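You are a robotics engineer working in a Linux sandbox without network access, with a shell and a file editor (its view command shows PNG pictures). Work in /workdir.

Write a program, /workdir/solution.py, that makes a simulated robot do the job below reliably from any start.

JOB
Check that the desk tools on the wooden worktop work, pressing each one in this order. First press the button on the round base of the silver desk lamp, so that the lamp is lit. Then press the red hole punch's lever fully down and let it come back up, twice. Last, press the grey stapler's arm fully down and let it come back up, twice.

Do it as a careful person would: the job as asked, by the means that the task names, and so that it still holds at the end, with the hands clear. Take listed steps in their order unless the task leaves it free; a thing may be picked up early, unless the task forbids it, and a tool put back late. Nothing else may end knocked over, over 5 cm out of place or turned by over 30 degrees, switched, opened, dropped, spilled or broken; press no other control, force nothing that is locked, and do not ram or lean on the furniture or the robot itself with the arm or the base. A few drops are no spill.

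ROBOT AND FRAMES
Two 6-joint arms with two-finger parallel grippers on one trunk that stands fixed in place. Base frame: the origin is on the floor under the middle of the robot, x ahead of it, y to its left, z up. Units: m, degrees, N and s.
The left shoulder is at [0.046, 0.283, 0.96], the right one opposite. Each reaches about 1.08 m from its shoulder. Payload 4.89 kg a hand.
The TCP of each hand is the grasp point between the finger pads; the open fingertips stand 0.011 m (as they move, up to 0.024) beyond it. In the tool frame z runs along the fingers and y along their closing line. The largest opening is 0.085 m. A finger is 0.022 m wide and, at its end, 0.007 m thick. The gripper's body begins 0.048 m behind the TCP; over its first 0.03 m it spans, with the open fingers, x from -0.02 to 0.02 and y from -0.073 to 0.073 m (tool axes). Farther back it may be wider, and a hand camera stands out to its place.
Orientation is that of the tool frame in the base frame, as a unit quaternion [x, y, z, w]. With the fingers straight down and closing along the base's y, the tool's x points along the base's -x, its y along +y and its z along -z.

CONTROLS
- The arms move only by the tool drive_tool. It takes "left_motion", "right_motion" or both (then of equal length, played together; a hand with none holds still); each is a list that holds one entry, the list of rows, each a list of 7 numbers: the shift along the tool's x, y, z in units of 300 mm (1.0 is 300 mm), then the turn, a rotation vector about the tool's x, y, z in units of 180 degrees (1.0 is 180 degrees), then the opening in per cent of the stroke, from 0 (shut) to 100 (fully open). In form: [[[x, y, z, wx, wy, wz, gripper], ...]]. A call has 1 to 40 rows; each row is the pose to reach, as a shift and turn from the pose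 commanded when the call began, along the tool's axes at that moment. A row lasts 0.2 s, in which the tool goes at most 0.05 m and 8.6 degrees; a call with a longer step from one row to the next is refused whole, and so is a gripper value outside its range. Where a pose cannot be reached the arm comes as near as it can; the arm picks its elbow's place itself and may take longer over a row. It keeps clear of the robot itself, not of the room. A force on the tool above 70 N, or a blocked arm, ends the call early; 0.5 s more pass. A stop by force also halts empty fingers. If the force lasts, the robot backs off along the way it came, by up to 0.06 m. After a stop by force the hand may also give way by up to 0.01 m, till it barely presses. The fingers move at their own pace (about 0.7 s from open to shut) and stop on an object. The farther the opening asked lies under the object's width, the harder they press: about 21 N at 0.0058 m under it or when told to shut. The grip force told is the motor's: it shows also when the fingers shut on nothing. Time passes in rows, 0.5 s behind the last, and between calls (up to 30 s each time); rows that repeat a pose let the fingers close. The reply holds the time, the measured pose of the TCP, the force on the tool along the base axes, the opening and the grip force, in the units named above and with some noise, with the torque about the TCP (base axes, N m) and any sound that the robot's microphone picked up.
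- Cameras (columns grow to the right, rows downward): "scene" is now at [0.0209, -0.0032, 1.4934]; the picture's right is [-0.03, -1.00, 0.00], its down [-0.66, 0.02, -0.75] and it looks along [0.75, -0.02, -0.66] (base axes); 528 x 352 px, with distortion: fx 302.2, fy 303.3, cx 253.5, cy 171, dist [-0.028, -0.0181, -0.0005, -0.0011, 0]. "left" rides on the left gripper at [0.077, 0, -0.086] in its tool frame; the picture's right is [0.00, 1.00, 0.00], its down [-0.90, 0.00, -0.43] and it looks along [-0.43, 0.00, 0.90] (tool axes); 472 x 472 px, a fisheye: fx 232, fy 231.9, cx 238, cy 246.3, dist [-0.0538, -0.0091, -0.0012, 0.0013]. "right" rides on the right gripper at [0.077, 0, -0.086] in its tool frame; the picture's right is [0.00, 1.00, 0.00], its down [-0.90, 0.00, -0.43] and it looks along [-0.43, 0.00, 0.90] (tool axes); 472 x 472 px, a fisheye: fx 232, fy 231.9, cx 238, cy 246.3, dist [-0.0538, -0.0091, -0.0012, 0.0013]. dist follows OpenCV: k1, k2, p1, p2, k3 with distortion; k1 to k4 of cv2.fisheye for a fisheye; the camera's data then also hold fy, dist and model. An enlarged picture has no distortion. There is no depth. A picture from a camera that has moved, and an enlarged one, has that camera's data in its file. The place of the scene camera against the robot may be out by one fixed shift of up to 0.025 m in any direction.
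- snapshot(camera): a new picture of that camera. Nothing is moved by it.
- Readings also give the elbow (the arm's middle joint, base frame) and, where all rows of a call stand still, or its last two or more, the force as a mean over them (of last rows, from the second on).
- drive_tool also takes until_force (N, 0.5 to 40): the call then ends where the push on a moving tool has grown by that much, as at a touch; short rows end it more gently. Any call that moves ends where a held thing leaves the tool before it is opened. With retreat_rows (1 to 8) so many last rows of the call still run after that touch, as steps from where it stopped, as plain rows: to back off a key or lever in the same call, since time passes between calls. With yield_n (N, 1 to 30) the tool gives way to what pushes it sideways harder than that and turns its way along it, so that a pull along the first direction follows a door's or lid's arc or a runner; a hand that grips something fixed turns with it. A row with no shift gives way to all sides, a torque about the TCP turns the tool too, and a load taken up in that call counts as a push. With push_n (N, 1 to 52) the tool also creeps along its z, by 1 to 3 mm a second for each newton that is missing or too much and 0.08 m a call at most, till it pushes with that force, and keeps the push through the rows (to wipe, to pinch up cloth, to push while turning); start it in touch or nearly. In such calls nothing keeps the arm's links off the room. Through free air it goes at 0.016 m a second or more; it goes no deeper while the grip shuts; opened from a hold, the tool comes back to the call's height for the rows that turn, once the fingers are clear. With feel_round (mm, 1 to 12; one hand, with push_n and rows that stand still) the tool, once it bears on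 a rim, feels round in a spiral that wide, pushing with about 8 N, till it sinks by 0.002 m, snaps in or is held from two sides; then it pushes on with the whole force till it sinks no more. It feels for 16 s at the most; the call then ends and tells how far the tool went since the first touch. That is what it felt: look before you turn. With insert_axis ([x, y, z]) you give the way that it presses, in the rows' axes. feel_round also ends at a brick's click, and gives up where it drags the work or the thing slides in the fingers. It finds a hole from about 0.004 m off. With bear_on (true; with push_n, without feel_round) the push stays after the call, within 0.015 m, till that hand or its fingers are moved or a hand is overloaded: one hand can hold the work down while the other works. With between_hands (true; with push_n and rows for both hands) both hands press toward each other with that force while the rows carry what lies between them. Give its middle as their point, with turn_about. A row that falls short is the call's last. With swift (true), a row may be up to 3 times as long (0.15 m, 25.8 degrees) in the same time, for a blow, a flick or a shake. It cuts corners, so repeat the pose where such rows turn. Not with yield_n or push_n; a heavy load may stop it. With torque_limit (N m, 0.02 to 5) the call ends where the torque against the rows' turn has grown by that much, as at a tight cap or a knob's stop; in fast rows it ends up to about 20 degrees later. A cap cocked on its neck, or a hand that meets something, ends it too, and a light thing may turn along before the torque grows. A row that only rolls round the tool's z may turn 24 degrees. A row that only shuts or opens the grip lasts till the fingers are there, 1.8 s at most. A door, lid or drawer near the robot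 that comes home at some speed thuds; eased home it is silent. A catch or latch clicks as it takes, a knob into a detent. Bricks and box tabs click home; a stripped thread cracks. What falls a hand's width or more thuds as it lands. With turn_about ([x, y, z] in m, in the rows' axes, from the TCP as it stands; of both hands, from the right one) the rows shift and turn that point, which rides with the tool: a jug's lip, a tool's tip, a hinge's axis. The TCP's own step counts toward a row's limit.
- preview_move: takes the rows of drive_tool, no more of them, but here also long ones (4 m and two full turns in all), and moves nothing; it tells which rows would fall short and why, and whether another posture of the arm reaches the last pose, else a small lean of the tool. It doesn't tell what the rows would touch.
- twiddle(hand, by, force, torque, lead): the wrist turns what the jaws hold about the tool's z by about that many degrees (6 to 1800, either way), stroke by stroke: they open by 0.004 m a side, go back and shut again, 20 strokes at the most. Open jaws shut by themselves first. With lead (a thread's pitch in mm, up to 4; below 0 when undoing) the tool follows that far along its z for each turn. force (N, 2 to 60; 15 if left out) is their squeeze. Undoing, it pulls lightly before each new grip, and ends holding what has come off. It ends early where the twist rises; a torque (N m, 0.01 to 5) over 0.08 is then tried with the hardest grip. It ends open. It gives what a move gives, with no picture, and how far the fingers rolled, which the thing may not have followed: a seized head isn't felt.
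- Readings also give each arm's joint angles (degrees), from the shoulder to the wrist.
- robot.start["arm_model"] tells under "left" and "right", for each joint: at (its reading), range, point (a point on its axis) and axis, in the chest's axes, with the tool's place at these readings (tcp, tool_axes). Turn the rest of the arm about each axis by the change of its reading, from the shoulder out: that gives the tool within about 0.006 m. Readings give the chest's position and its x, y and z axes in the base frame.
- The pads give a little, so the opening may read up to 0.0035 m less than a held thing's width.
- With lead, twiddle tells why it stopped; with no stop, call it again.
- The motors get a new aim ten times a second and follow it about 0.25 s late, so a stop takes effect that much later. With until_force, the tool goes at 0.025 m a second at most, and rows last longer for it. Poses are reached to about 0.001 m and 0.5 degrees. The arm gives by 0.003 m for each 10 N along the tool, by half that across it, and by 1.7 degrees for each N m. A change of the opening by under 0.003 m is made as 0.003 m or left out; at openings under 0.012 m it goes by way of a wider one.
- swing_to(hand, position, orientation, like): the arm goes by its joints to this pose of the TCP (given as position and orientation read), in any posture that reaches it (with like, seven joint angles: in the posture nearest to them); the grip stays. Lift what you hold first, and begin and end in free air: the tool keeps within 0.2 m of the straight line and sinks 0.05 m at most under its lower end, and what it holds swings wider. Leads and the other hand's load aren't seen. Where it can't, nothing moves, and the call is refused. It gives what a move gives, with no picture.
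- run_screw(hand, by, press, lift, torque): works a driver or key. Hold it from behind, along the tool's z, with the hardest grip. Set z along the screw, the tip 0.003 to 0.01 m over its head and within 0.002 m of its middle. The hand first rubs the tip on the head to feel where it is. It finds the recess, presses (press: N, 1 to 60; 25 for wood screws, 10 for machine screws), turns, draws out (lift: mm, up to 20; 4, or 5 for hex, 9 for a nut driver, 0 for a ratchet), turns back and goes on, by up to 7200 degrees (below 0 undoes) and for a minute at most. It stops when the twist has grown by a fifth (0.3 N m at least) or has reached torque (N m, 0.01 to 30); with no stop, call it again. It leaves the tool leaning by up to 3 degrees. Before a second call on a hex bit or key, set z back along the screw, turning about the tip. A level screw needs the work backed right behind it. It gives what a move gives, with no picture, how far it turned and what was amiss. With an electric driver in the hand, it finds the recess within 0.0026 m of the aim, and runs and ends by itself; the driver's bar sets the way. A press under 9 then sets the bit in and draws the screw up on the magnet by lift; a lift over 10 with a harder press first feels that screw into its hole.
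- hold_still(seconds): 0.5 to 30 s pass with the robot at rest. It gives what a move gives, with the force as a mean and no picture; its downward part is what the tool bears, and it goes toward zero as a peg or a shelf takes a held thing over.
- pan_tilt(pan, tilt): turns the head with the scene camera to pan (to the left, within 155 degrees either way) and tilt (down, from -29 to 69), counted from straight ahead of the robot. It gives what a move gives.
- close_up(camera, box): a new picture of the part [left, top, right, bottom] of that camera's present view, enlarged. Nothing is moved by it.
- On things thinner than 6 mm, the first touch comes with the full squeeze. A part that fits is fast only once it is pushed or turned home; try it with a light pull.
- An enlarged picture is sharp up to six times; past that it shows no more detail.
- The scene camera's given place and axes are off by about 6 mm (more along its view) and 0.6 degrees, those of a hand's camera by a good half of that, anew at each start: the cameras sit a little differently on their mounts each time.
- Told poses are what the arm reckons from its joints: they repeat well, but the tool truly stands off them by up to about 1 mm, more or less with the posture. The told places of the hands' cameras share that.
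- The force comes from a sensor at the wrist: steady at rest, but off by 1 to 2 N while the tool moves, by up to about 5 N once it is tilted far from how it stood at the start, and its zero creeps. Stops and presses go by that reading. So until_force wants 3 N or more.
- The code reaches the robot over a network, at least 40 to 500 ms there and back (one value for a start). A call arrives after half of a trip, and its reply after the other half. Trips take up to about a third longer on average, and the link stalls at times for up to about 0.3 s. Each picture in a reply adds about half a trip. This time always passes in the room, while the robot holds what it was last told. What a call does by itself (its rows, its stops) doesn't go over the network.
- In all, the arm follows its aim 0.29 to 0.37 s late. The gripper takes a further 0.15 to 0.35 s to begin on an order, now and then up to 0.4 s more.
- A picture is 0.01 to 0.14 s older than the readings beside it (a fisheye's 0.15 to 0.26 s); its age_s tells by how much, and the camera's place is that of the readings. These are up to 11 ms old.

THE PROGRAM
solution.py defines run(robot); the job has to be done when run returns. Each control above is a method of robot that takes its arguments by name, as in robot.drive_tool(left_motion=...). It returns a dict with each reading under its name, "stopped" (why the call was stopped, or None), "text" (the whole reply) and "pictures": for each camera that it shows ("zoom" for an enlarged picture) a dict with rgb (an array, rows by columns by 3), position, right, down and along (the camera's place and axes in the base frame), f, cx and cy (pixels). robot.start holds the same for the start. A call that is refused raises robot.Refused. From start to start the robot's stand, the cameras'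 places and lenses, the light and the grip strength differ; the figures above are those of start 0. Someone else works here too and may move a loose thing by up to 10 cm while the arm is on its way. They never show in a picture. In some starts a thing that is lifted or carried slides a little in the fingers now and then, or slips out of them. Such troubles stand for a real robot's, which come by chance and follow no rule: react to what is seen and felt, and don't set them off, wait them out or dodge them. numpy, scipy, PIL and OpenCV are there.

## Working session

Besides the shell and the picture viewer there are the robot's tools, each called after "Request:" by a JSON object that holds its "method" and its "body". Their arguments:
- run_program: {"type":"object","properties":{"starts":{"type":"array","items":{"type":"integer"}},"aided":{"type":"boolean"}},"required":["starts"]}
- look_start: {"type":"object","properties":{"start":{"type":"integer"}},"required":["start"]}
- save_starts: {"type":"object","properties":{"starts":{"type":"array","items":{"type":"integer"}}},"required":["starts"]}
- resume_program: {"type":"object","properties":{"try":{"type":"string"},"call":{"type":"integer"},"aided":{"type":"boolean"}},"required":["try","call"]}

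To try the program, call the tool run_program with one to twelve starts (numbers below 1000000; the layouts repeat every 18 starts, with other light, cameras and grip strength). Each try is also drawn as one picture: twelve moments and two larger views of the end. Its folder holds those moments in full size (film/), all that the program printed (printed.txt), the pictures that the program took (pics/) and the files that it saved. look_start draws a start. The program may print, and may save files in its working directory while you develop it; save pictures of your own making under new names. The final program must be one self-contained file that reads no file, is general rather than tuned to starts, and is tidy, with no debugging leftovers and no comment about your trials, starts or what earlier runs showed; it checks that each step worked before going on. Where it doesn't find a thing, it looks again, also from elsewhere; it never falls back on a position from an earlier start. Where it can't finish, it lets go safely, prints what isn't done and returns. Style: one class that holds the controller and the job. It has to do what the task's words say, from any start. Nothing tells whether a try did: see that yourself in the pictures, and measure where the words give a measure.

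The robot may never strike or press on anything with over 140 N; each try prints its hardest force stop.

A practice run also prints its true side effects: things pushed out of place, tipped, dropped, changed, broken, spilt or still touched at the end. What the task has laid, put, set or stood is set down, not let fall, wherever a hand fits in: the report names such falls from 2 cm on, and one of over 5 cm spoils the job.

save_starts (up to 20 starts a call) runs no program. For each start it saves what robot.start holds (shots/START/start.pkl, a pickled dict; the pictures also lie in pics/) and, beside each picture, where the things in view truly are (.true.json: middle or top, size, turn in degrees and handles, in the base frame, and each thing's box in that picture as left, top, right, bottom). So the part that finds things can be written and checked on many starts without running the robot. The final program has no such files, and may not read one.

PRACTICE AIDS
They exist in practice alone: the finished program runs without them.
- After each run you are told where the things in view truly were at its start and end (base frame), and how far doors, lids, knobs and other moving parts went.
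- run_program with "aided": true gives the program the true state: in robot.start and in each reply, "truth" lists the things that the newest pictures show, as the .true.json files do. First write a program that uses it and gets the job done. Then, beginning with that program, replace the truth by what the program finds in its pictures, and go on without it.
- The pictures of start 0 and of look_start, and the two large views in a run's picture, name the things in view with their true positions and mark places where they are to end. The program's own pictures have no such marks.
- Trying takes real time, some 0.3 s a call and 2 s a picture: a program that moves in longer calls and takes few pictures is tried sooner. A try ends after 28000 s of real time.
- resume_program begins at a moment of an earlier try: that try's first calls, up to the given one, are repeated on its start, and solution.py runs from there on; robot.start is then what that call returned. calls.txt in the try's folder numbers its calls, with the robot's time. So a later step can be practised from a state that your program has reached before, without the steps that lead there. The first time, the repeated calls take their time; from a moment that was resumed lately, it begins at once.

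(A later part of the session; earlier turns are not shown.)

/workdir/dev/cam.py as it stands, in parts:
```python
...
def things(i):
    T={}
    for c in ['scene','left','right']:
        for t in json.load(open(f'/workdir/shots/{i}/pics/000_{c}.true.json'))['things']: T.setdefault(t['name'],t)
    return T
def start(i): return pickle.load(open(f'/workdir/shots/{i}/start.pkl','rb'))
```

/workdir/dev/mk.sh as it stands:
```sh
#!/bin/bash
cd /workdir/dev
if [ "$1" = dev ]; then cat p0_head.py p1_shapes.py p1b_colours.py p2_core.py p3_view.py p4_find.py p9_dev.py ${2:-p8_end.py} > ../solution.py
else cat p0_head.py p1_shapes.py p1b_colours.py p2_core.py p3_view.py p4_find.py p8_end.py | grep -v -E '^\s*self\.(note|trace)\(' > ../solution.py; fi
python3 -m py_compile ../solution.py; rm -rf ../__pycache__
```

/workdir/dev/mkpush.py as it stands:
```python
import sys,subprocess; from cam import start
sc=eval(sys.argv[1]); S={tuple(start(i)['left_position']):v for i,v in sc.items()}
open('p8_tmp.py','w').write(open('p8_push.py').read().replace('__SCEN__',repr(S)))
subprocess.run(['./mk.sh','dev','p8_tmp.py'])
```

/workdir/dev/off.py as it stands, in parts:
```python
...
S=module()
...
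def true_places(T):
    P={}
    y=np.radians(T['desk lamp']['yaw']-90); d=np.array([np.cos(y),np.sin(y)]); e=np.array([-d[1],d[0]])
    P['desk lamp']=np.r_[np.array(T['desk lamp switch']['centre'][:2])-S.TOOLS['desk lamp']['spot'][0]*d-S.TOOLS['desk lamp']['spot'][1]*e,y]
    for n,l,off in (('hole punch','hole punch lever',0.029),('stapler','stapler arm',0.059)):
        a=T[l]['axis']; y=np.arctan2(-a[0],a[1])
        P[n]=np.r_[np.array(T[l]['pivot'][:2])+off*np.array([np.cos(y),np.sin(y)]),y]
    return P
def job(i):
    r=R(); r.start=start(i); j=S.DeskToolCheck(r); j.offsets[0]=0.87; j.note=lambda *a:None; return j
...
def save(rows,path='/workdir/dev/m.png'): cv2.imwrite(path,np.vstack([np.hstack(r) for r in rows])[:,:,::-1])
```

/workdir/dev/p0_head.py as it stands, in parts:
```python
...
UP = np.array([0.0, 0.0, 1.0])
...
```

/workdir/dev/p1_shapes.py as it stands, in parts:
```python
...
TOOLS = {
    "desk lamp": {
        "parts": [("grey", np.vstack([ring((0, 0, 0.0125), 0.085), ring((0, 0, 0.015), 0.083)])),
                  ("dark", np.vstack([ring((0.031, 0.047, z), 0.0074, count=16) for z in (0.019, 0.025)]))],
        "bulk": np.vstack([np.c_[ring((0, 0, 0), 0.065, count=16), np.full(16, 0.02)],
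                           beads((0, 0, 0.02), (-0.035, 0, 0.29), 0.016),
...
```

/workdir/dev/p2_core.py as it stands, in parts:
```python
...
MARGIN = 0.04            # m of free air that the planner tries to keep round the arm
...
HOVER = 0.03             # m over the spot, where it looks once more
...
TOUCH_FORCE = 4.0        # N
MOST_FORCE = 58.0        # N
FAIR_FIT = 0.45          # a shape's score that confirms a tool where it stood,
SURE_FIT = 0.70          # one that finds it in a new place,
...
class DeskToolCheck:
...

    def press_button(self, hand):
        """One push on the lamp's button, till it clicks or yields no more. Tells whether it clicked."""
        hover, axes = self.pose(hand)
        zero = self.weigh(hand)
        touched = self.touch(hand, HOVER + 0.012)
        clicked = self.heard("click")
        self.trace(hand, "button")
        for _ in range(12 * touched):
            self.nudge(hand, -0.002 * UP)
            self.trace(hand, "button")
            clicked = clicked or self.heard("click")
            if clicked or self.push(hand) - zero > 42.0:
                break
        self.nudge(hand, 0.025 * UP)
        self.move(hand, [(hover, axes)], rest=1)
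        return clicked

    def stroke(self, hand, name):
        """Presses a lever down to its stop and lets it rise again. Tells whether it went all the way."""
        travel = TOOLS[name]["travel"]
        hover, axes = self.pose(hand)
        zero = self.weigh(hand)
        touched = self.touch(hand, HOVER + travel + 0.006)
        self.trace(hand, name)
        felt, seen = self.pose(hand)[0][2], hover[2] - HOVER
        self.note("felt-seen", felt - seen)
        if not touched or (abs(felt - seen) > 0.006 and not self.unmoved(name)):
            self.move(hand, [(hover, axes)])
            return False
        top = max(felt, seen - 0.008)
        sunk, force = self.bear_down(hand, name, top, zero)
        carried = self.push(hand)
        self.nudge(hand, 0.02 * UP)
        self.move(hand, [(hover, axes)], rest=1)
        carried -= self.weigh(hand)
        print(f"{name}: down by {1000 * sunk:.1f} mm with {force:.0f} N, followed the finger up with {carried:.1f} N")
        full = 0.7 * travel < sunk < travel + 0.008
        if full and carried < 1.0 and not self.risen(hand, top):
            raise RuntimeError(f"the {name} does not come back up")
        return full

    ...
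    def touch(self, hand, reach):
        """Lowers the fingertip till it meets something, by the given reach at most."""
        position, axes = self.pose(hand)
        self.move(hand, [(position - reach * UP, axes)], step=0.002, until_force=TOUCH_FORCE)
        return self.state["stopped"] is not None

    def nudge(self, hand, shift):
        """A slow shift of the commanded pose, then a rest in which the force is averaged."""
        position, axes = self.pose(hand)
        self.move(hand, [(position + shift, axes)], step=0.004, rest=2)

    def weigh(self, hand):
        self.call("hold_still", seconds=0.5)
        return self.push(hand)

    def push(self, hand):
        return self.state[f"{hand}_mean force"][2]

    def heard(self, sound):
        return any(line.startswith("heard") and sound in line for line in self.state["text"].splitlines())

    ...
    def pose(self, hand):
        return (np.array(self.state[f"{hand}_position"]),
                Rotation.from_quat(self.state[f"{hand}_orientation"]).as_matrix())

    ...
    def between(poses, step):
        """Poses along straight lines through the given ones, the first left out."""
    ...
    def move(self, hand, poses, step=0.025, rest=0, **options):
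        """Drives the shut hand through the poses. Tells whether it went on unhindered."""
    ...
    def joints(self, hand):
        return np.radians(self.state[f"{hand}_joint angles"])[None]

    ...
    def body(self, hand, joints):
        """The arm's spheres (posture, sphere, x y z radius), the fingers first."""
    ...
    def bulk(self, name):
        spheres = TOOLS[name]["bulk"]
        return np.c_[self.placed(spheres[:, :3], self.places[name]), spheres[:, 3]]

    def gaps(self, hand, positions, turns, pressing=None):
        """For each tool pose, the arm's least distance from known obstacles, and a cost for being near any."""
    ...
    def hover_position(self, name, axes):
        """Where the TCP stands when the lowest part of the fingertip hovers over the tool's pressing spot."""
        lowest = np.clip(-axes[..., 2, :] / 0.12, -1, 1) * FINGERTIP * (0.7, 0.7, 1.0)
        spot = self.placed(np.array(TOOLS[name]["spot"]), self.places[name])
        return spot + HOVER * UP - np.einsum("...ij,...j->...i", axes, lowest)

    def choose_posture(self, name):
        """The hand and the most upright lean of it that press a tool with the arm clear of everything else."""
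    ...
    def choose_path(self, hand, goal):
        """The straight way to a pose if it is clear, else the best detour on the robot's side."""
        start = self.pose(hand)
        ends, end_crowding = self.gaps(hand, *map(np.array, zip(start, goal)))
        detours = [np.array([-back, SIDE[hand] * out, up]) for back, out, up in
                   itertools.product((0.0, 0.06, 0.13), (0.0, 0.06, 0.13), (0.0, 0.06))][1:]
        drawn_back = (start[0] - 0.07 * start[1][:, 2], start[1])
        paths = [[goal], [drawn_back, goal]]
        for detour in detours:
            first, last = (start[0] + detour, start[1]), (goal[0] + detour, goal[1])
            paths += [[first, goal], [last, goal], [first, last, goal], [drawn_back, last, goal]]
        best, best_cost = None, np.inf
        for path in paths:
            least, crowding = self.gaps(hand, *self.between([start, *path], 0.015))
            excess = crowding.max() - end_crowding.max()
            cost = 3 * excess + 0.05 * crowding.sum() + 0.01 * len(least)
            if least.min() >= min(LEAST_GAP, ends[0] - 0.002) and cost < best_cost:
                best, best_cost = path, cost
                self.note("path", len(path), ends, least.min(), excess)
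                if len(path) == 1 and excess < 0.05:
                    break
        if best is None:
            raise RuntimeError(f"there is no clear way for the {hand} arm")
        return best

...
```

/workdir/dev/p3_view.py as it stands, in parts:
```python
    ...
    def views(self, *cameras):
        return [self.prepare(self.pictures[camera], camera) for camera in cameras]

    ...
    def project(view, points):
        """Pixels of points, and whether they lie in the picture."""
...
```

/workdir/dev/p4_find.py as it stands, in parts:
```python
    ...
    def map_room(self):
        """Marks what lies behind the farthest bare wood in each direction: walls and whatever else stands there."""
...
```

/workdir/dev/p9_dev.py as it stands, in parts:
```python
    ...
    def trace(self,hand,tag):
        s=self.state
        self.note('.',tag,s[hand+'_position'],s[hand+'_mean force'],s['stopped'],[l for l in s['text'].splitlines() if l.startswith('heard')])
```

```bash
cd /workdir/dev; cat > t11.py <<'EOF'
from off import *
ims=[]
for i in (101,102,103,105,112,116,124,125):
    j=job(i); j.places=true_places(things(i)); j.map_room()
    b=j.body('right',j.joints('right'))[0]; s=j.bulk('desk lamp')
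    G=S.cdist(b[:,:3],s[:,:3])-b[:,3:]-s[:,3]; a,c=np.unravel_index(G.argmin(),G.shape)
    p,A=j.pose('right')
    log=[]; h,ax=j.choose_posture('desk lamp'); j.busy_hand=h
    goal=(j.hover_position('desk lamp',ax)-S.STAND_OFF*ax[:,2],ax); path=j.choose_path(h,goal)
    least,_=j.gaps(h,*j.between([(p,A),*path],0.015))
    print(i,p.round(3),f'gap {1000*G.min():.0f} hand bead',((b[a,:3]-p)@A).round(3),b[a,3],'lamp',S.TOOLS['desk lamp']['bulk'][c].round(3),'path',[(q[0]-p).round(2).tolist() for q in path],(1000*least[:8]).round())
    v,=j.views('scene'); px,_=j.project(v,p+[0,0,0.05]); x=int(np.clip(px[0]-110,0,528-200))
    ims.append([cv2.resize(v['rgb'][0:200,x:x+200],(400,400),interpolation=cv2.INTER_CUBIC),cv2.resize(j.pictures['right']['rgb'],(400,400))])
save([ims[k]+ims[k+1] for k in range(0,8,2)])
EOF
python3 t11.py
```

```text
101 [ 0.515 -0.221  1.132] gap 5 hand bead [ 0.    0.04 -0.07] 0.028 lamp [0.07  0.    0.353 0.016] path [[-0.01, 0.0, -0.08]] [14.  9.  8. 10. 17. 26. 38.]
102 [ 0.532 -0.177  1.16 ] gap 8 hand bead [-0.    0.04 -0.07] 0.028 lamp [0.098 0.    0.37  0.016] path [[0.0, -0.01, -0.11]] [16. 21. 16. 14. 15. 20. 28. 38.]
103 [ 0.457 -0.128  1.124] gap -2 hand bead [ 0.001  0.04  -0.07 ] 0.028 lamp [0.172 0.044 0.307 0.02 ] path [[0.04, -0.02, -0.07]] [-2.  1.  6. 14. 24. 31. 38.]
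105 [ 0.436 -0.186  1.142] gap -7 hand bead [ 0.    0.04 -0.07] 0.028 lamp [0.19  0.031 0.34  0.032] path [[0.06, -0.03, -0.09]] [-6. -8. -5.  1. 10. 21. 33. 38.]
112 [ 0.459 -0.124  1.154] gap 4 hand bead [ 0.    0.04 -0.07] 0.028 lamp [0.19  0.031 0.34  0.032] path [[0.0, -0.13, 0.0], [0.04, -0.02, -0.1]] [ 17.  31.  45.  60.  72.  82.  92. 103.]
116 [ 0.437 -0.185  1.181] gap 5 hand bead [ 0.    0.04 -0.07] 0.028 lamp [0.19  0.031 0.34  0.032] path [[0.0, -0.06, 0.06], [0.06, -0.09, -0.07], [0.06, -0.03, -0.13]] [20. 34. 41. 50. 59. 70. 71. 74.]
124 [ 0.514 -0.224  1.137] gap 6 hand bead [-0.    0.04 -0.07] 0.028 lamp [0.07  0.    0.353 0.016] path [[-0.01, 0.0, -0.09]] [17. 13. 10. 12. 17. 26. 38.]
125 [ 0.437 -0.185  1.176] gap 3 hand bead [ 0.    0.04 -0.07] 0.028 lamp [0.19  0.031 0.34  0.032] path [[0.0, -0.06, 0.06], [0.06, -0.09, -0.07], [0.06, -0.03, -0.13]] [17. 31. 42. 50. 60. 70. 72. 75.]
```

View /workdir/dev/m.png

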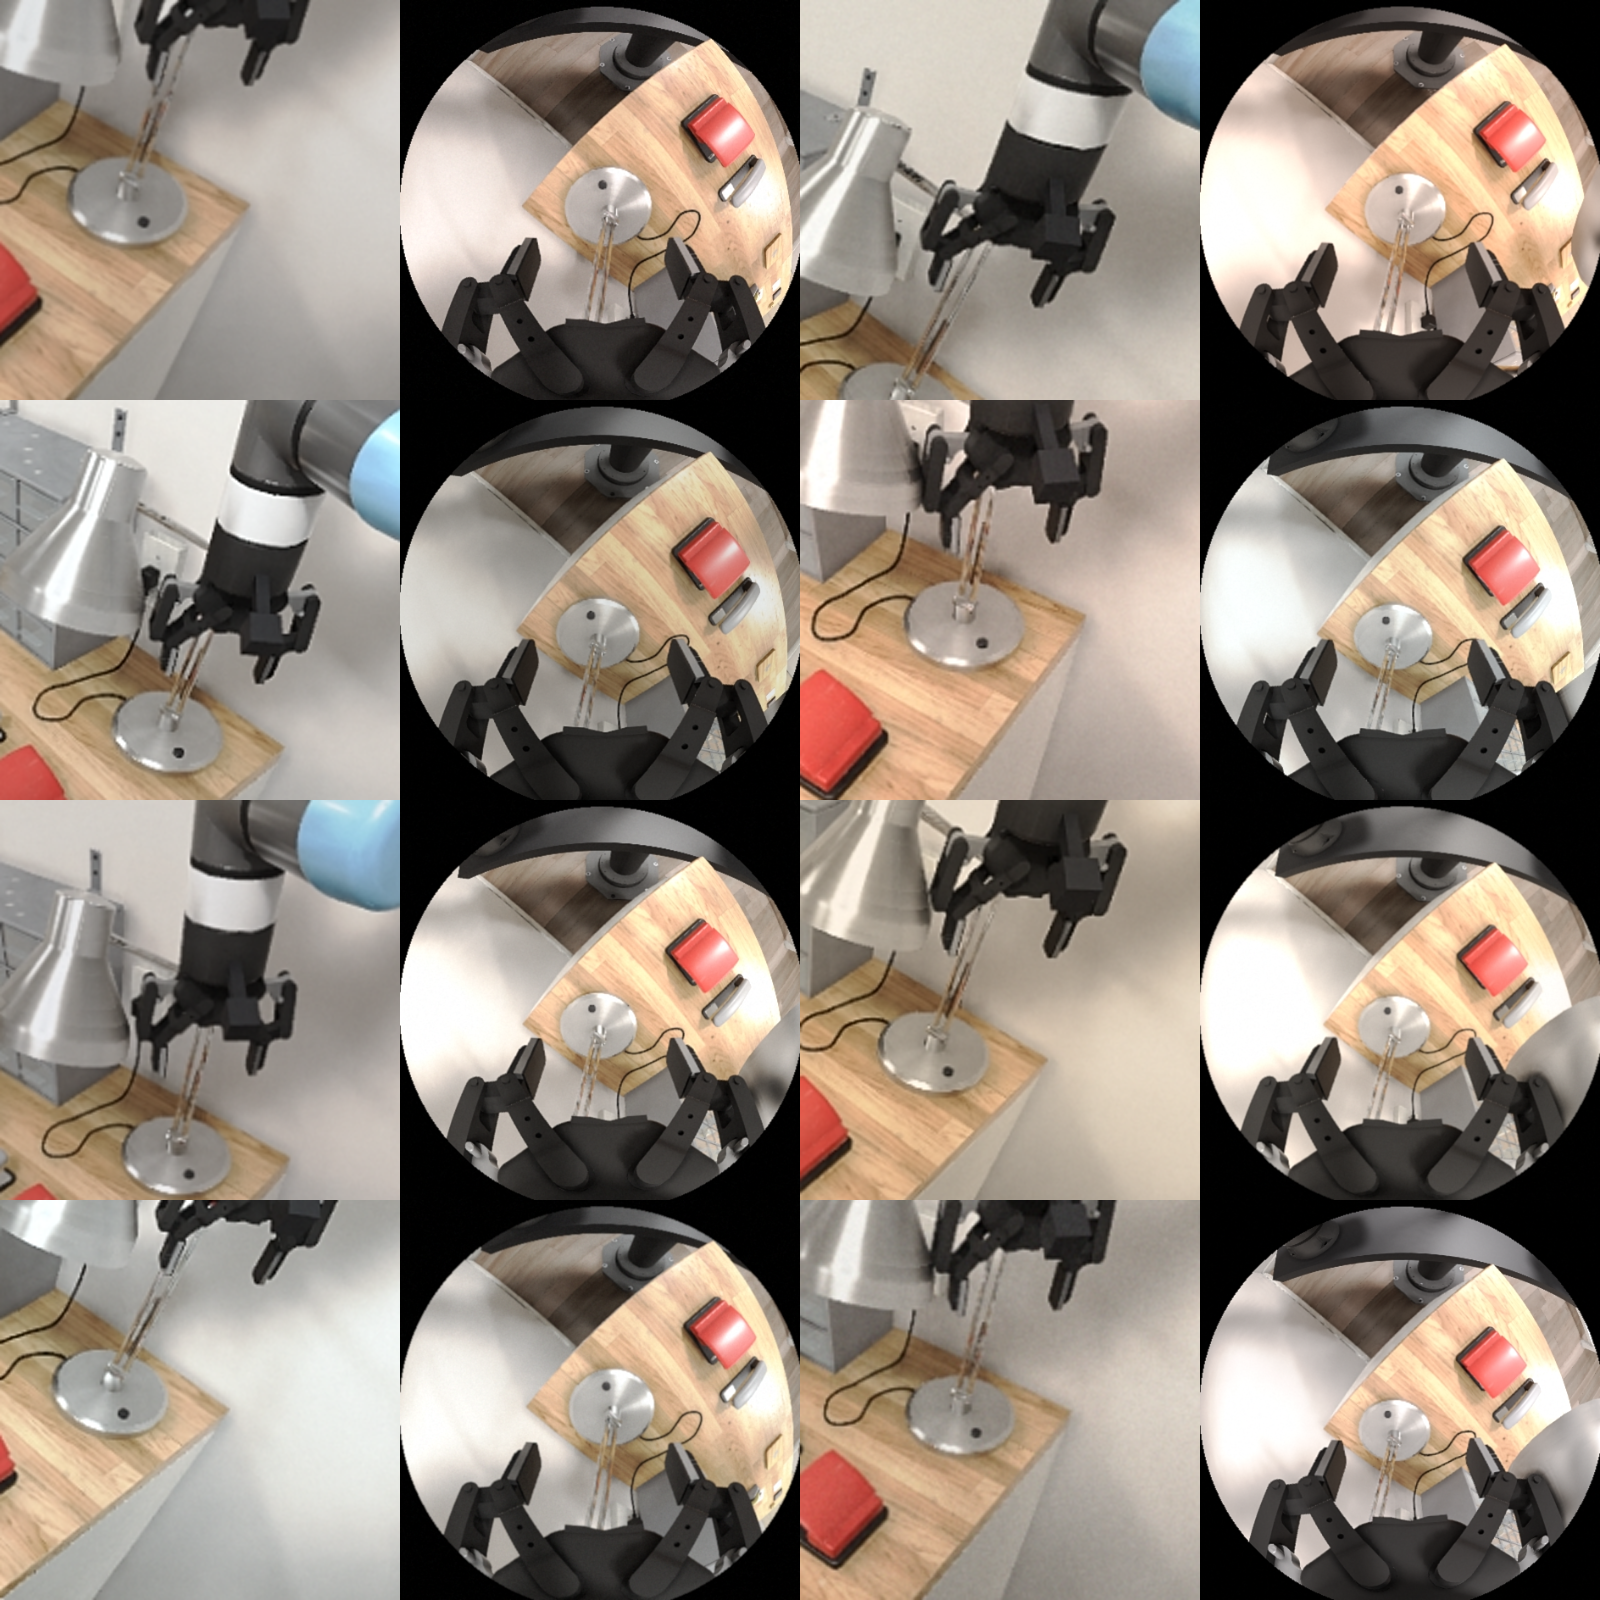

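```bash
cd /workdir/dev; python3 - <<'EOF'
s=open('p2_core.py').read()
s=s.replace("if len(path) == 1 and excess < 0.05:","if len(path) == 1 and excess < 0.05 and least.min() > 0.5 * MARGIN:")
s=s.replace("cost = 3 * excess + 0.05 * crowding.sum() + 0.01 * len(least)","cost = 3 * max(excess, 0.0) + 0.1 * crowding.sum() + 0.01 * len(least)")
open('p2_core.py','w').write(s)
EOF
python3 t11.py | sed 's/hand bead.*path/path/'; ./mk.sh dev
```

```text
101 [ 0.515 -0.221  1.132] gap 5 path [[-0.07, -0.06, -0.02], [-0.01, 0.0, -0.08]] [24. 38. 44. 51. 61. 72. 85. 76.]
102 [ 0.532 -0.177  1.16 ] gap 8 path [[-0.06, -0.07, -0.05], [0.0, -0.01, -0.11]] [26. 37. 42. 49. 59. 71. 85. 76.]
103 [ 0.457 -0.128  1.124] gap -2 path [[0.0, -0.06, 0.0], [0.04, -0.02, -0.07]] [10. 21. 33. 45. 56. 49. 43. 39.]
105 [ 0.436 -0.186  1.142] gap -7 path [[0.0, -0.09, -0.03], [0.06, -0.03, -0.09]] [ 5. 15. 27. 40. 54. 69. 85. 76.]
112 [ 0.459 -0.124  1.154] gap 4 path [[0.0, -0.06, 0.0], [0.04, -0.02, -0.1]] [15. 26. 38. 50. 62. 52. 44. 37.]
116 [ 0.437 -0.185  1.181] gap 5 path [[0.0, -0.09, -0.07], [0.06, -0.03, -0.13]] [11. 19. 30. 38. 47. 58. 71. 85.]
124 [ 0.514 -0.224  1.137] gap 6 path [[-0.07, -0.06, -0.03], [-0.01, 0.0, -0.09]] [24. 42. 46. 52. 62. 72. 85. 76.]
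125 [ 0.437 -0.185  1.176] gap 3 path [[0.0, -0.09, -0.07], [0.06, -0.03, -0.13]] [10. 19. 29. 37. 47. 58. 71. 85.]
```

Request:
{"method": "run_program", "body": {"starts": [101,103,105,125]}}

```text
start 101: the program ran to its end; ended at 182 s after 116 calls; force stops 0; side effects: none; picture: runs/009_start101/film.png
truly, at the start (base frame, m): desk lamp switch middle [0.547, -0.217, 0.892], slid to -0.0 (shut 0.0, open 0.002); hole punch lever middle [0.432, 0.007, 0.928], turned to -0.0 degrees (shut 0.0, open 16.0); stapler arm middle [0.522, 0.1, 0.911], turned to -0.0 degrees (shut 0.0, open 9.0); desk lamp middle [0.529, -0.133, 1.098], turned -135.0 degrees; stapler middle [0.523, 0.099, 0.886], turned 135.0 degrees; desk lamp cord middle [0.698, -0.087, 0.889]; hole punch middle [0.424, 0.0, 0.889], turned 135.0 degrees; top right small parts cabinet drawer middle [0.818, -0.034, 1.118], slid to 0.0 (shut 0.0, open 0.125); second right small parts cabinet drawer middle [0.818, -0.034, 1.045], slid to 0.0 (shut 0.0, open 0.125); top third small parts cabinet drawer middle [0.887, 0.034, 1.118], slid to 0.0 (shut 0.0, open 0.125); third right small parts cabinet drawer middle [0.818, -0.034, 0.972], slid to 0.0 (shut 0.0, open 0.125); second third small parts cabinet drawer middle [0.887, 0.034, 1.045], slid to 0.0 (shut 0.0, open 0.125); third third small parts cabinet drawer middle [0.887, 0.034, 0.972], slid to 0.0 (shut 0.0, open 0.125); bottom right small parts cabinet drawer middle [0.818, -0.034, 0.899], slid to 0.0 (shut 0.0, open 0.125); second second small parts cabinet drawer middle [0.956, 0.103, 1.045], slid to 0.0 (shut 0.0, open 0.125); wooden plaque middle [0.776, 0.412, 0.878], turned -140.0 degrees
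truly, at the end (base frame, m): desk lamp switch middle [0.547, -0.217, 0.892], slid to -0.0 (shut 0.0, open 0.002); hole punch lever middle [0.432, 0.007, 0.928], turned to -0.0 degrees (shut 0.0, open 16.0); stapler arm middle [0.523, 0.099, 0.911], turned to -0.0 degrees (shut 0.0, open 9.0); desk lamp middle [0.529, -0.133, 1.098], turned -135.0 degrees; stapler middle [0.524, 0.098, 0.886], turned 135.0 degrees; hole punch middle [0.425, 0.0, 0.889], turned 135.0 degrees; desk lamp plug middle [0.787, -0.164, 1.022], turned -135.0 degrees; desk lamp cord middle [0.698, -0.087, 0.889]
truly, parts that move: desk lamp switch slides from 0 (shut) to 2 (open) mm: -0 at the start, -0 to 2 on the way, -0 at the end; hole punch lever turns from 0 (shut) to 16 (open) degrees: -0 at the start, -0 to 16 on the way, -0 at the end; stapler arm turns from 0 (shut) to 9 (open) degrees: -0 at the start, -0 to 9 on the way, -0 at the end; top right small parts cabinet drawer slides from 0 (shut) to 125 (open) mm: 0 at the start, 0 to 0 on the way, 0 at the end; second right small parts cabinet drawer slides from 0 (shut) to 125 (open) mm: 0 at the start, 0 to 0 on the way, 0 at the end; top third small parts cabinet drawer slides from 0 (shut) to 125 (open) mm: 0 at the start, 0 to 0 on the way, 0 at the end; third right small parts cabinet drawer slides from 0 (shut) to 125 (open) mm: 0 at the start, 0 to 0 on the way, 0 at the end; second third small parts cabinet drawer slides from 0 (shut) to 125 (open) mm: 0 at the start, 0 to 0 on the way, 0 at the end
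desk lamp: a click, light under the shade changed by a factor of 1.40
hole punch: down by 19.1 mm with 33 N, followed the finger up with 7.2 N
hole punch: down by 19.7 mm with 41 N, followed the finger up with 7.8 N
stapler: down by 17.2 mm with 60 N, followed the finger up with 11.1 N
stapler: down by 16.9 mm with 53 N, followed the finger up with 11.0 N
Done: lamp lit, hole punch and stapler pressed twice.

start 103: the program ran to its end; ended at 169 s after 107 calls; force stops 0; side effects: none; picture: runs/009_start103/film.png
truly, at the start (base frame, m): desk lamp switch middle [0.547, -0.147, 0.892], slid to -0.0 (shut 0.0, open 0.002); hole punch lever middle [0.432, 0.078, 0.928], turned to -0.0 degrees (shut 0.0, open 16.0); stapler arm middle [0.522, 0.171, 0.911], turned to -0.0 degrees (shut 0.0, open 9.0); desk lamp middle [0.529, -0.063, 1.098], turned -135.0 degrees; hole punch middle [0.424, 0.071, 0.889], turned 135.0 degrees; stapler middle [0.523, 0.17, 0.886], turned 135.0 degrees; top right small parts cabinet drawer middle [0.818, 0.036, 1.118], slid to 0.0 (shut 0.0, open 0.125); top third small parts cabinet drawer middle [0.887, 0.105, 1.118], slid to 0.0 (shut 0.0, open 0.125); desk lamp plug middle [0.787, -0.094, 1.022], turned -135.0 degrees; second right small parts cabinet drawer middle [0.818, 0.036, 1.045], slid to 0.0 (shut 0.0, open 0.125); second third small parts cabinet drawer middle [0.887, 0.105, 1.045], slid to 0.0 (shut 0.0, open 0.125); desk lamp cord middle [0.698, -0.016, 0.889]; top second small parts cabinet drawer middle [0.956, 0.174, 1.118], slid to 0.0 (shut 0.0, open 0.125); wooden plaque middle [0.776, 0.482, 0.878], turned -140.0 degrees; wing nut middle [0.907, 0.079, 1.11], turned -133.0 degrees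; third right small parts cabinet drawer middle [0.818, 0.036, 0.972], slid to 0.0 (shut 0.0, open 0.125)
truly, at the end (base frame, m): desk lamp switch middle [0.547, -0.147, 0.892], slid to -0.0 (shut 0.0, open 0.002); hole punch lever middle [0.432, 0.078, 0.928], turned to -0.0 degrees (shut 0.0, open 16.0); stapler arm middle [0.523, 0.17, 0.911], turned to -0.0 degrees (shut 0.0, open 9.0); stapler middle [0.524, 0.169, 0.886], turned 135.0 degrees; desk lamp middle [0.529, -0.063, 1.098], turned -135.0 degrees; hole punch middle [0.425, 0.071, 0.889], turned 135.0 degrees
truly, parts that move: desk lamp switch slides from 0 (shut) to 2 (open) mm: -0 at the start, -0 to 2 on the way, -0 at the end; hole punch lever turns from 0 (shut) to 16 (open) degrees: -0 at the start, -0 to 16 on the way, -0 at the end; stapler arm turns from 0 (shut) to 9 (open) degrees: -0 at the start, -0 to 9 on the way, -0 at the end; top right small parts cabinet drawer slides from 0 (shut) to 125 (open) mm: 0 at the start, 0 to 0 on the way, 0 at the end; top third small parts cabinet drawer slides from 0 (shut) to 125 (open) mm: 0 at the start, 0 to 0 on the way, 0 at the end; second right small parts cabinet drawer slides from 0 (shut) to 125 (open) mm: 0 at the start, 0 to 0 on the way, 0 at the end; second third small parts cabinet drawer slides from 0 (shut) to 125 (open) mm: 0 at the start, 0 to 0 on the way, 0 at the end; top second small parts cabinet drawer slides from 0 (shut) to 125 (open) mm: 0 at the start, 0 to 0 on the way, 0 at the end
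desk lamp: a click, light under the shade changed by a factor of 1.43
hole punch: down by 19.3 mm with 29 N, followed the finger up with 6.9 N
hole punch: down by 19.3 mm with 36 N, followed the finger up with 6.8 N
stapler: down by 17.6 mm with 35 N, followed the finger up with 8.6 N
stapler: down by 17.7 mm with 33 N, followed the finger up with 8.6 N
Done: lamp lit, hole punch and stapler pressed twice.

start 105: the program ran to its end; ended at 204 s after 124 calls; force stops 0; side effects: none; picture: runs/009_start105/film.png
truly, at the start (base frame, m): desk lamp switch middle [0.547, -0.217, 0.892], slid to -0.0 (shut 0.0, open 0.002); hole punch lever middle [0.432, 0.007, 0.928], turned to -0.0 degrees (shut 0.0, open 16.0); stapler arm middle [0.522, 0.1, 0.911], turned to -0.0 degrees (shut 0.0, open 9.0); desk lamp middle [0.529, -0.133, 1.098], turned -135.0 degrees; stapler middle [0.523, 0.099, 0.886], turned 135.0 degrees; hole punch middle [0.424, 0.0, 0.889], turned 135.0 degrees; desk lamp cord middle [0.698, -0.087, 0.889]; top right small parts cabinet drawer middle [0.818, -0.034, 1.118], slid to 0.0 (shut 0.0, open 0.125); second right small parts cabinet drawer middle [0.818, -0.034, 1.045], slid to 0.0 (shut 0.0, open 0.125); top third small parts cabinet drawer middle [0.887, 0.034, 1.118], slid to 0.0 (shut 0.0, open 0.125); second third small parts cabinet drawer middle [0.887, 0.034, 1.045], slid to 0.0 (shut 0.0, open 0.125); third right small parts cabinet drawer middle [0.818, -0.034, 0.972], slid to 0.0 (shut 0.0, open 0.125); wooden plaque middle [0.776, 0.412, 0.878], turned -140.0 degrees; top second small parts cabinet drawer middle [0.956, 0.103, 1.118], slid to 0.0 (shut 0.0, open 0.125); third third small parts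 cabinet drawer middle [0.887, 0.034, 0.972], slid to 0.0 (shut 0.0, open 0.125)
truly, at the end (base frame, m): desk lamp switch middle [0.547, -0.217, 0.892], slid to -0.0 (shut 0.0, open 0.002); hole punch lever middle [0.432, 0.008, 0.928], turned to -0.0 degrees (shut 0.0, open 16.0); stapler arm middle [0.523, 0.1, 0.911], turned to -0.0 degrees (shut 0.0, open 9.0); desk lamp middle [0.529, -0.133, 1.098], turned -135.0 degrees; stapler middle [0.524, 0.099, 0.886], turned 135.0 degrees; hole punch middle [0.425, 0.0, 0.889], turned 135.0 degrees; desk lamp cord middle [0.698, -0.087, 0.889]
truly, parts that move: desk lamp switch slides from 0 (shut) to 2 (open) mm: -0 at the start, -0 to 1.7 on the way, -0 at the end; hole punch lever turns from 0 (shut) to 16 (open) degrees: -0 at the start, -0 to 16 on the way, -0 at the end; stapler arm turns from 0 (shut) to 9 (open) degrees: -0 at the start, -0 to 9 on the way, -0 at the end; top right small parts cabinet drawer slides from 0 (shut) to 125 (open) mm: 0 at the start, 0 to 0 on the way, 0 at the end; second right small parts cabinet drawer slides from 0 (shut) to 125 (open) mm: 0 at the start, 0 to 0 on the way, 0 at the end; top third small parts cabinet drawer slides from 0 (shut) to 125 (open) mm: 0 at the start, 0 to 0 on the way, 0 at the end; second third small parts cabinet drawer slides from 0 (shut) to 125 (open) mm: 0 at the start, 0 to 0 on the way, 0 at the end; third right small parts cabinet drawer slides from 0 (shut) to 125 (open) mm: 0 at the start, 0 to 0 on the way, 0 at the end
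desk lamp: a click, light under the shade changed by a factor of 1.00
desk lamp: a click, light under the shade changed by a factor of 1.39
hole punch: down by 19.4 mm with 34 N, followed the finger up with 6.3 N
hole punch: down by 19.9 mm with 35 N, followed the finger up with 6.0 N
stapler: down by 15.2 mm with 30 N, followed the finger up with 8.6 N
stapler: down by 15.1 mm with 32 N, followed the finger up with 8.4 N
Done: lamp lit, hole punch and stapler pressed twice.

start 125: the program ran to its end; ended at 201 s after 112 calls; force stops 0; side effects: none; picture: runs/009_start125/film.png
truly, at the start (base frame, m): desk lamp switch middle [0.547, -0.217, 0.892], slid to -0.0 (shut 0.0, open 0.002); hole punch lever middle [0.432, 0.007, 0.928], turned to -0.0 degrees (shut 0.0, open 16.0); stapler arm middle [0.522, 0.1, 0.911], turned to -0.0 degrees (shut 0.0, open 9.0); desk lamp middle [0.529, -0.133, 1.098], turned -135.0 degrees; stapler middle [0.523, 0.099, 0.886], turned 135.0 degrees; hole punch middle [0.424, 0.0, 0.889], turned 135.0 degrees; top right small parts cabinet drawer middle [0.818, -0.034, 1.118], slid to 0.0 (shut 0.0, open 0.125); second right small parts cabinet drawer middle [0.818, -0.034, 1.045], slid to 0.0 (shut 0.0, open 0.125); top third small parts cabinet drawer middle [0.887, 0.034, 1.118], slid to 0.0 (shut 0.0, open 0.125); third right small parts cabinet drawer middle [0.818, -0.034, 0.972], slid to 0.0 (shut 0.0, open 0.125); desk lamp cord middle [0.698, -0.087, 0.889]; second third small parts cabinet drawer middle [0.887, 0.034, 1.045], slid to 0.0 (shut 0.0, open 0.125); third third small parts cabinet drawer middle [0.887, 0.034, 0.972], slid to 0.0 (shut 0.0, open 0.125); bottom right small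 parts cabinet drawer middle [0.818, -0.034, 0.899], slid to 0.0 (shut 0.0, open 0.125); top second small parts cabinet drawer middle [0.956, 0.103, 1.118], slid to 0.0 (shut 0.0, open 0.125); second second small parts cabinet drawer middle [0.956, 0.103, 1.045], slid to 0.0 (shut 0.0, open 0.125)
truly, at the end (base frame, m): desk lamp switch middle [0.547, -0.217, 0.892], slid to -0.0 (shut 0.0, open 0.002); hole punch lever middle [0.432, 0.007, 0.928], turned to -0.0 degrees (shut 0.0, open 16.0); stapler arm middle [0.523, 0.099, 0.911], turned to -0.0 degrees (shut 0.0, open 9.0); desk lamp middle [0.529, -0.133, 1.098], turned -135.0 degrees; stapler middle [0.524, 0.098, 0.886], turned 135.0 degrees; hole punch middle [0.425, 0.0, 0.889], turned 135.0 degrees; desk lamp plug middle [0.787, -0.164, 1.022], turned -135.0 degrees; desk lamp cord middle [0.698, -0.087, 0.889]
truly, parts that move: desk lamp switch slides from 0 (shut) to 2 (open) mm: -0 at the start, -0 to 2 on the way, -0 at the end; hole punch lever turns from 0 (shut) to 16 (open) degrees: -0 at the start, -0 to 16 on the way, -0 at the end; stapler arm turns from 0 (shut) to 9 (open) degrees: -0 at the start, -0 to 9 on the way, -0 at the end; top right small parts cabinet drawer slides from 0 (shut) to 125 (open) mm: 0 at the start, 0 to 0 on the way, 0 at the end; second right small parts cabinet drawer slides from 0 (shut) to 125 (open) mm: 0 at the start, 0 to 0 on the way, 0 at the end; top third small parts cabinet drawer slides from 0 (shut) to 125 (open) mm: 0 at the start, 0 to 0 on the way, 0 at the end; third right small parts cabinet drawer slides from 0 (shut) to 125 (open) mm: 0 at the start, 0 to 0 on the way, 0 at the end; second third small parts cabinet drawer slides from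 0 (shut) to 125 (open) mm: 0 at the start, 0 to 0 on the way, 0 at the end
desk lamp: a click, light under the shade changed by a factor of 1.38
hole punch: down by 19.8 mm with 34 N, followed the finger up with 6.0 N
hole punch: down by 20.1 mm with 32 N, followed the finger up with 6.4 N
stapler: down by 17.1 mm with 46 N, followed the finger up with 10.4 N
stapler: down by 17.2 mm with 47 N, followed the finger up with 10.0 N
Done: lamp lit, hole punch and stapler pressed twice.
```

```bash
cd /workdir; grep -h "\. button" runs/009_start105/log.txt | sed 's/stopped in.*\[/[/' | cut -c1-120; echo; grep -h "\. button" runs/009_start1{01,03,25}/log.txt | sed 's/stopped in.*\[/[/' | cut -c1-120;  echo; grep -h "\. stapler" runs/009_start101/log.txt | sed 's/stopped in.*\[/[/' | cut -c1-120; sed -n 18,42p runs/009_start105/calls.txt | cut -c1-200; ls runs/009_start105/pics/*scene.png | head -12
```

```text
35.0 # . button [0.5404, -0.2209, 0.9196] [0.4, -1.4, 2.4] ['heard: click']
36.5 # . button [0.5405, -0.2209, 0.9181] [0.61, -0.92, 4.51] None []
59.8 # . button [0.5406, -0.2211, 0.9195] [0.4, -1.8, 2.8] ['heard: click']
61.3 # . button [0.5404, -0.221, 0.918] [0.38, -1.77, 4.65] None []

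31.1 # . button [0.5463, -0.2196, 0.9191] [0.6, 0.1, 2.3] ['heard: click']
32.5 # . button [0.5462, -0.2199, 0.9186] [0.69, -0.26, 4.64] None []
31.8 # . button [0.5399, -0.1508, 0.9185] [-0.9, -0.6, 1.8] ['heard: click']
33.3 # . button [0.5399, -0.1507, 0.9178] [-0.57, -0.62, 4.02] None []
36.8 # . button [0.5462, -0.2198, 0.9192] [1.5, 0.5, 3.1] ['heard: click']
38.3 # . button [0.5462, -0.2197, 0.9183] [0.96, 0.4, 6.02] None []

123.5 # . stapler [0.5532, 0.0687, 0.9535] [0.0, -0.3, 1.9] []
125.5 # . stapler [0.5542, 0.0677, 0.9482] [-2.42, 3.14, 20.76] None []
127.0 # . stapler [0.5547, 0.0673, 0.9463] [-5.29, 3.82, 23.46] None []
128.4 # . stapler [0.5551, 0.0669, 0.9447] [-6.1, 4.23, 26.22] None []
129.8 # . stapler [0.5551, 0.0667, 0.9433] [-5.39, 4.87, 29.51] None []
131.3 # . stapler [0.5556, 0.0664, 0.9418] [-4.7, 4.57, 33.5] None []
132.7 # . stapler [0.5561, 0.0659, 0.9401] [-5.61, 4.84, 36.77] None []
134.1 # . stapler [0.556, 0.0659, 0.9387] [-6.05, 4.99, 39.68] None []
135.6 # . stapler [0.5565, 0.0655, 0.9372] [-6.97, 5.5, 42.37] None []
137.0 # . stapler [0.5568, 0.0655, 0.9364] [-8.08, 5.97, 48.14] None []
138.4 # . stapler [0.5569, 0.0655, 0.9364] [-9.17, 6.48, 53.64] None []
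139.9 # . stapler [0.557, 0.0654, 0.9363] [-10.16, 6.89, 60.24] None []
143.1 # . stapler [0.5544, 0.0672, 0.9527] [-3.18, 3.62, 11.61] None []
155.0 # . stapler [0.5543, 0.0683, 0.9534] [-0.2, -1.0, 2.2] []
157.1 # . stapler [0.5552, 0.0676, 0.9483] [-4.47, 2.7, 20.78] None []
158.5 # . stapler [0.5558, 0.067, 0.9465] [-5.68, 3.44, 23.92] None []
159.9 # . stapler [0.5561, 0.067, 0.9446] [-5.99, 3.83, 27.11] None []
161.4 # . stapler [0.5565, 0.0665, 0.9433] [-4.29, 4.39, 30.6] None []
162.8 # . stapler [0.5569, 0.066, 0.9418] [-4.43, 4.31, 34.16] None []
164.2 # . stapler [0.5569, 0.066, 0.9403] [-5.23, 4.82, 36.63] None []
165.7 # . stapler [0.557, 0.0658, 0.9385] [-5.68, 4.81, 39.77] None []
167.1 # . stapler [0.5577, 0.0654, 0.937] [-6.78, 5.23, 42.85] None []
168.5 # . stapler [0.5579, 0.0653, 0.9366] [-8.19, 6.08, 48.76] None []
170.0 # . stapler [0.5579, 0.0653, 0.9365] [-9.17, 6.54, 53.98] None []
173.2 # . stapler [0.5553, 0.0675, 0.953] [-3.27, 3.72, 11.4] None []
18 35.0 s drive_tool
19 36.5 s drive_tool
20 39.2 s drive_tool
21 40.5 s drive_tool
22 40.8 s snapshot
23 41.1 s snapshot
24 41.4 s snapshot
25 41.8 s close_up
26 44.7 s drive_tool
27 45.0 s snapshot
28 45.3 s snapshot
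29 45.6 s close_up
30 51.2 s drive_tool
31 51.5 s snapshot
32 51.8 s snapshot
33 52.2 s close_up
34 53.6 s drive_tool
35 54.8 s hold_still
36 59.8 s drive_tool
37 61.3 s drive_tool
38 64.0 s drive_tool
39 65.3 s drive_tool
40 65.5 s snapshot
41 65.8 s snapshot
42 66.1 s snapshot
runs/009_start105/pics/000_scene.png
runs/009_start105/pics/003_scene.png
runs/009_start105/pics/006_scene.png
runs/009_start105/pics/010_scene.png
runs/009_start105/pics/015_scene.png
runs/009_start105/pics/026_scene.png
runs/009_start105/pics/027_scene.png
runs/009_start105/pics/031_scene.png
runs/009_start105/pics/036_scene.png
runs/009_start105/pics/047_scene.png
runs/009_start105/pics/048_scene.png
runs/009_start105/pics/054_scene.png
```

```bash
cd /workdir; cat > solution.py <<'EOF'
import numpy as np
from scipy.spatial.transform import Rotation
def run(robot):
    A=Rotation.from_quat(robot.start['right_orientation']).as_matrix()
    def show(tag,r):
        s=robot.snapshot(camera='scene'); im=s['pictures']['scene']['rgb'].astype(float)
        b=[t.get('now') for t in s.get('truth',[]) if t['name']=='desk lamp switch']
        print(tag,r['right_position'][2],r.get('right_mean force',r['right_ft_force'])[2],b,[l for l in r['text'].splitlines() if l.startswith('heard')],round(im[170:230,220:280].mean()/im.mean(),2))
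    show('touch',robot.start)
    for d in (-2,-1,-1,-2,10):
        row=[*(np.array([0,0,d/1000])@A/0.3),0,0,0,0]
        show(d,robot.drive_tool(right_motion=[[row]*3]))
EOF
```

```text
(no output)
```

Request:
{"method": "resume_program", "body": {"try": "009_start105", "call": 18, "aided": true}}

```text
start 105: the program ran to its end; ended at 45 s after 11 calls; force stops 0; side effects: none; picture: runs/010_start105/film.png
truly, at the start (base frame, m): desk lamp switch middle [0.547, -0.217, 0.892], slid to -0.0 (shut 0.0, open 0.002); hole punch lever middle [0.432, 0.007, 0.928], turned to -0.0 degrees (shut 0.0, open 16.0); stapler arm middle [0.522, 0.1, 0.911], turned to -0.0 degrees (shut 0.0, open 9.0); desk lamp middle [0.529, -0.133, 1.098], turned -135.0 degrees; stapler middle [0.523, 0.099, 0.886], turned 135.0 degrees; hole punch middle [0.424, 0.0, 0.889], turned 135.0 degrees; desk lamp cord middle [0.698, -0.087, 0.889]; top right small parts cabinet drawer middle [0.818, -0.034, 1.118], slid to 0.0 (shut 0.0, open 0.125); second right small parts cabinet drawer middle [0.818, -0.034, 1.045], slid to 0.0 (shut 0.0, open 0.125); top third small parts cabinet drawer middle [0.887, 0.034, 1.118], slid to 0.0 (shut 0.0, open 0.125); second third small parts cabinet drawer middle [0.887, 0.034, 1.045], slid to 0.0 (shut 0.0, open 0.125); third right small parts cabinet drawer middle [0.818, -0.034, 0.972], slid to 0.0 (shut 0.0, open 0.125); wooden plaque middle [0.776, 0.412, 0.878], turned -140.0 degrees; top second small parts cabinet drawer middle [0.956, 0.103, 1.118], slid to 0.0 (shut 0.0, open 0.125); third third small parts cabinet drawer middle [0.887, 0.034, 0.972], slid to 0.0 (shut 0.0, open 0.125)
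truly, at the end (base frame, m): desk lamp switch middle [0.547, -0.217, 0.892], slid to -0.0 (shut 0.0, open 0.002); hole punch lever middle [0.432, 0.007, 0.928], turned to -0.0 degrees (shut 0.0, open 16.0); stapler arm middle [0.522, 0.1, 0.911], turned to -0.0 degrees (shut 0.0, open 9.0); desk lamp middle [0.529, -0.133, 1.098], turned -135.0 degrees; desk lamp cord middle [0.698, -0.087, 0.889]; hole punch middle [0.424, 0.0, 0.889], turned 135.0 degrees; stapler middle [0.523, 0.099, 0.886], turned 135.0 degrees; bottom right small parts cabinet drawer middle [0.818, -0.034, 0.899], slid to 0.0 (shut 0.0, open 0.125); third right small parts cabinet drawer middle [0.818, -0.034, 0.972], slid to 0.0 (shut 0.0, open 0.125); second right small parts cabinet drawer middle [0.818, -0.034, 1.045], slid to 0.0 (shut 0.0, open 0.125); top right small parts cabinet drawer middle [0.818, -0.034, 1.118], slid to 0.0 (shut 0.0, open 0.125); top third small parts cabinet drawer middle [0.887, 0.034, 1.118], slid to 0.0 (shut 0.0, open 0.125); second third small parts cabinet drawer middle [0.887, 0.034, 1.045], slid to 0.0 (shut 0.0, open 0.125); bottom third small parts cabinet drawer middle [0.887, 0.034, 0.899], slid to 0.0 (shut 0.0, open 0.125); third third small parts cabinet drawer middle [0.887, 0.034, 0.972], slid to 0.0 (shut 0.0, open 0.125); wooden plaque middle [0.776, 0.412, 0.878], turned -140.0 degrees
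truly, parts that move: desk lamp switch slides from 0 (shut) to 2 (open) mm: -0 at the start, -0 to 2 on the way, -0 at the end; hole punch lever turns from 0 (shut) to 16 (open) degrees: -0 at the start, -0 to -0 on the way, -0 at the end; stapler arm turns from 0 (shut) to 9 (open) degrees: -0 at the start, -0 to -0 on the way, -0 at the end; top right small parts cabinet drawer slides from 0 (shut) to 125 (open) mm: 0 at the start, 0 to 0 on the way, 0 at the end; second right small parts cabinet drawer slides from 0 (shut) to 125 (open) mm: 0 at the start, 0 to 0 on the way, 0 at the end; top third small parts cabinet drawer slides from 0 (shut) to 125 (open) mm: 0 at the start, 0 to 0 on the way, 0 at the end; second third small parts cabinet drawer slides from 0 (shut) to 125 (open) mm: 0 at the start, 0 to 0 on the way, 0 at the end; third right small parts cabinet drawer slides from 0 (shut) to 125 (open) mm: 0 at the start, 0 to 0 on the way, 0 at the end
touch 0.9195 2.4 [0.0005] ['heard: click'] 1.21
-2 0.9182 4.04 [0.0017] [] 0.87
-1 0.9178 5.14 [0.002] [] 0.87
-1 0.9175 7.82 [0.002] [] 0.87
-2 0.9173 12.06 [0.002] [] 0.87
10 0.9228 0.97 [-0.0] [] 0.87
```

```bash
cd /workdir/dev; python3 - <<'EOF'
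s=open('p2_core.py').read()
a=s.index('    def press_button('); b=s.index('    def stroke(')
s=s[:a]+'''    def press_button(self, hand):
        """One push on the lamp's button. Tells whether it clicked.

        The finger only goes down: a stop by force would give way, and pushing on would then be a second press.
        """
        hover, axes = self.pose(hand)
        zero = self.weigh(hand)
        met = self.touch(hand, HOVER - 0.008)
        clicked = self.heard("click")
        for step in [] if met else [0.013] + 10 * [0.002]:
            self.nudge(hand, -step * UP)
            self.trace(hand, "button")
            clicked = self.heard("click")
            if clicked or self.push(hand) - zero > BUTTON_FORCE or self.pose(hand)[0][2] < hover[2] - HOVER - 0.012:
                break
        self.nudge(hand, 0.025 * UP)
        self.move(hand, [(hover, axes)], rest=1)
        return clicked

'''+s[b:]
s=s.replace('''MOST_FORCE = 58.0        # N
''','''BUTTON_FORCE = 40.0      # N at which pushing on the button ends
LEVER_FORCE = 58.0       # N at which pushing on a lever ends
''').replace("MOST_FORCE","LEVER_FORCE")
open('p2_core.py','w').write(s)
EOF
python3 mkpush.py "{0:('hole punch',-0.07,0.06,0.0,1),2:('hole punch',-0.09,0.0,0.0,2)}"
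```

```text
(no output)
```

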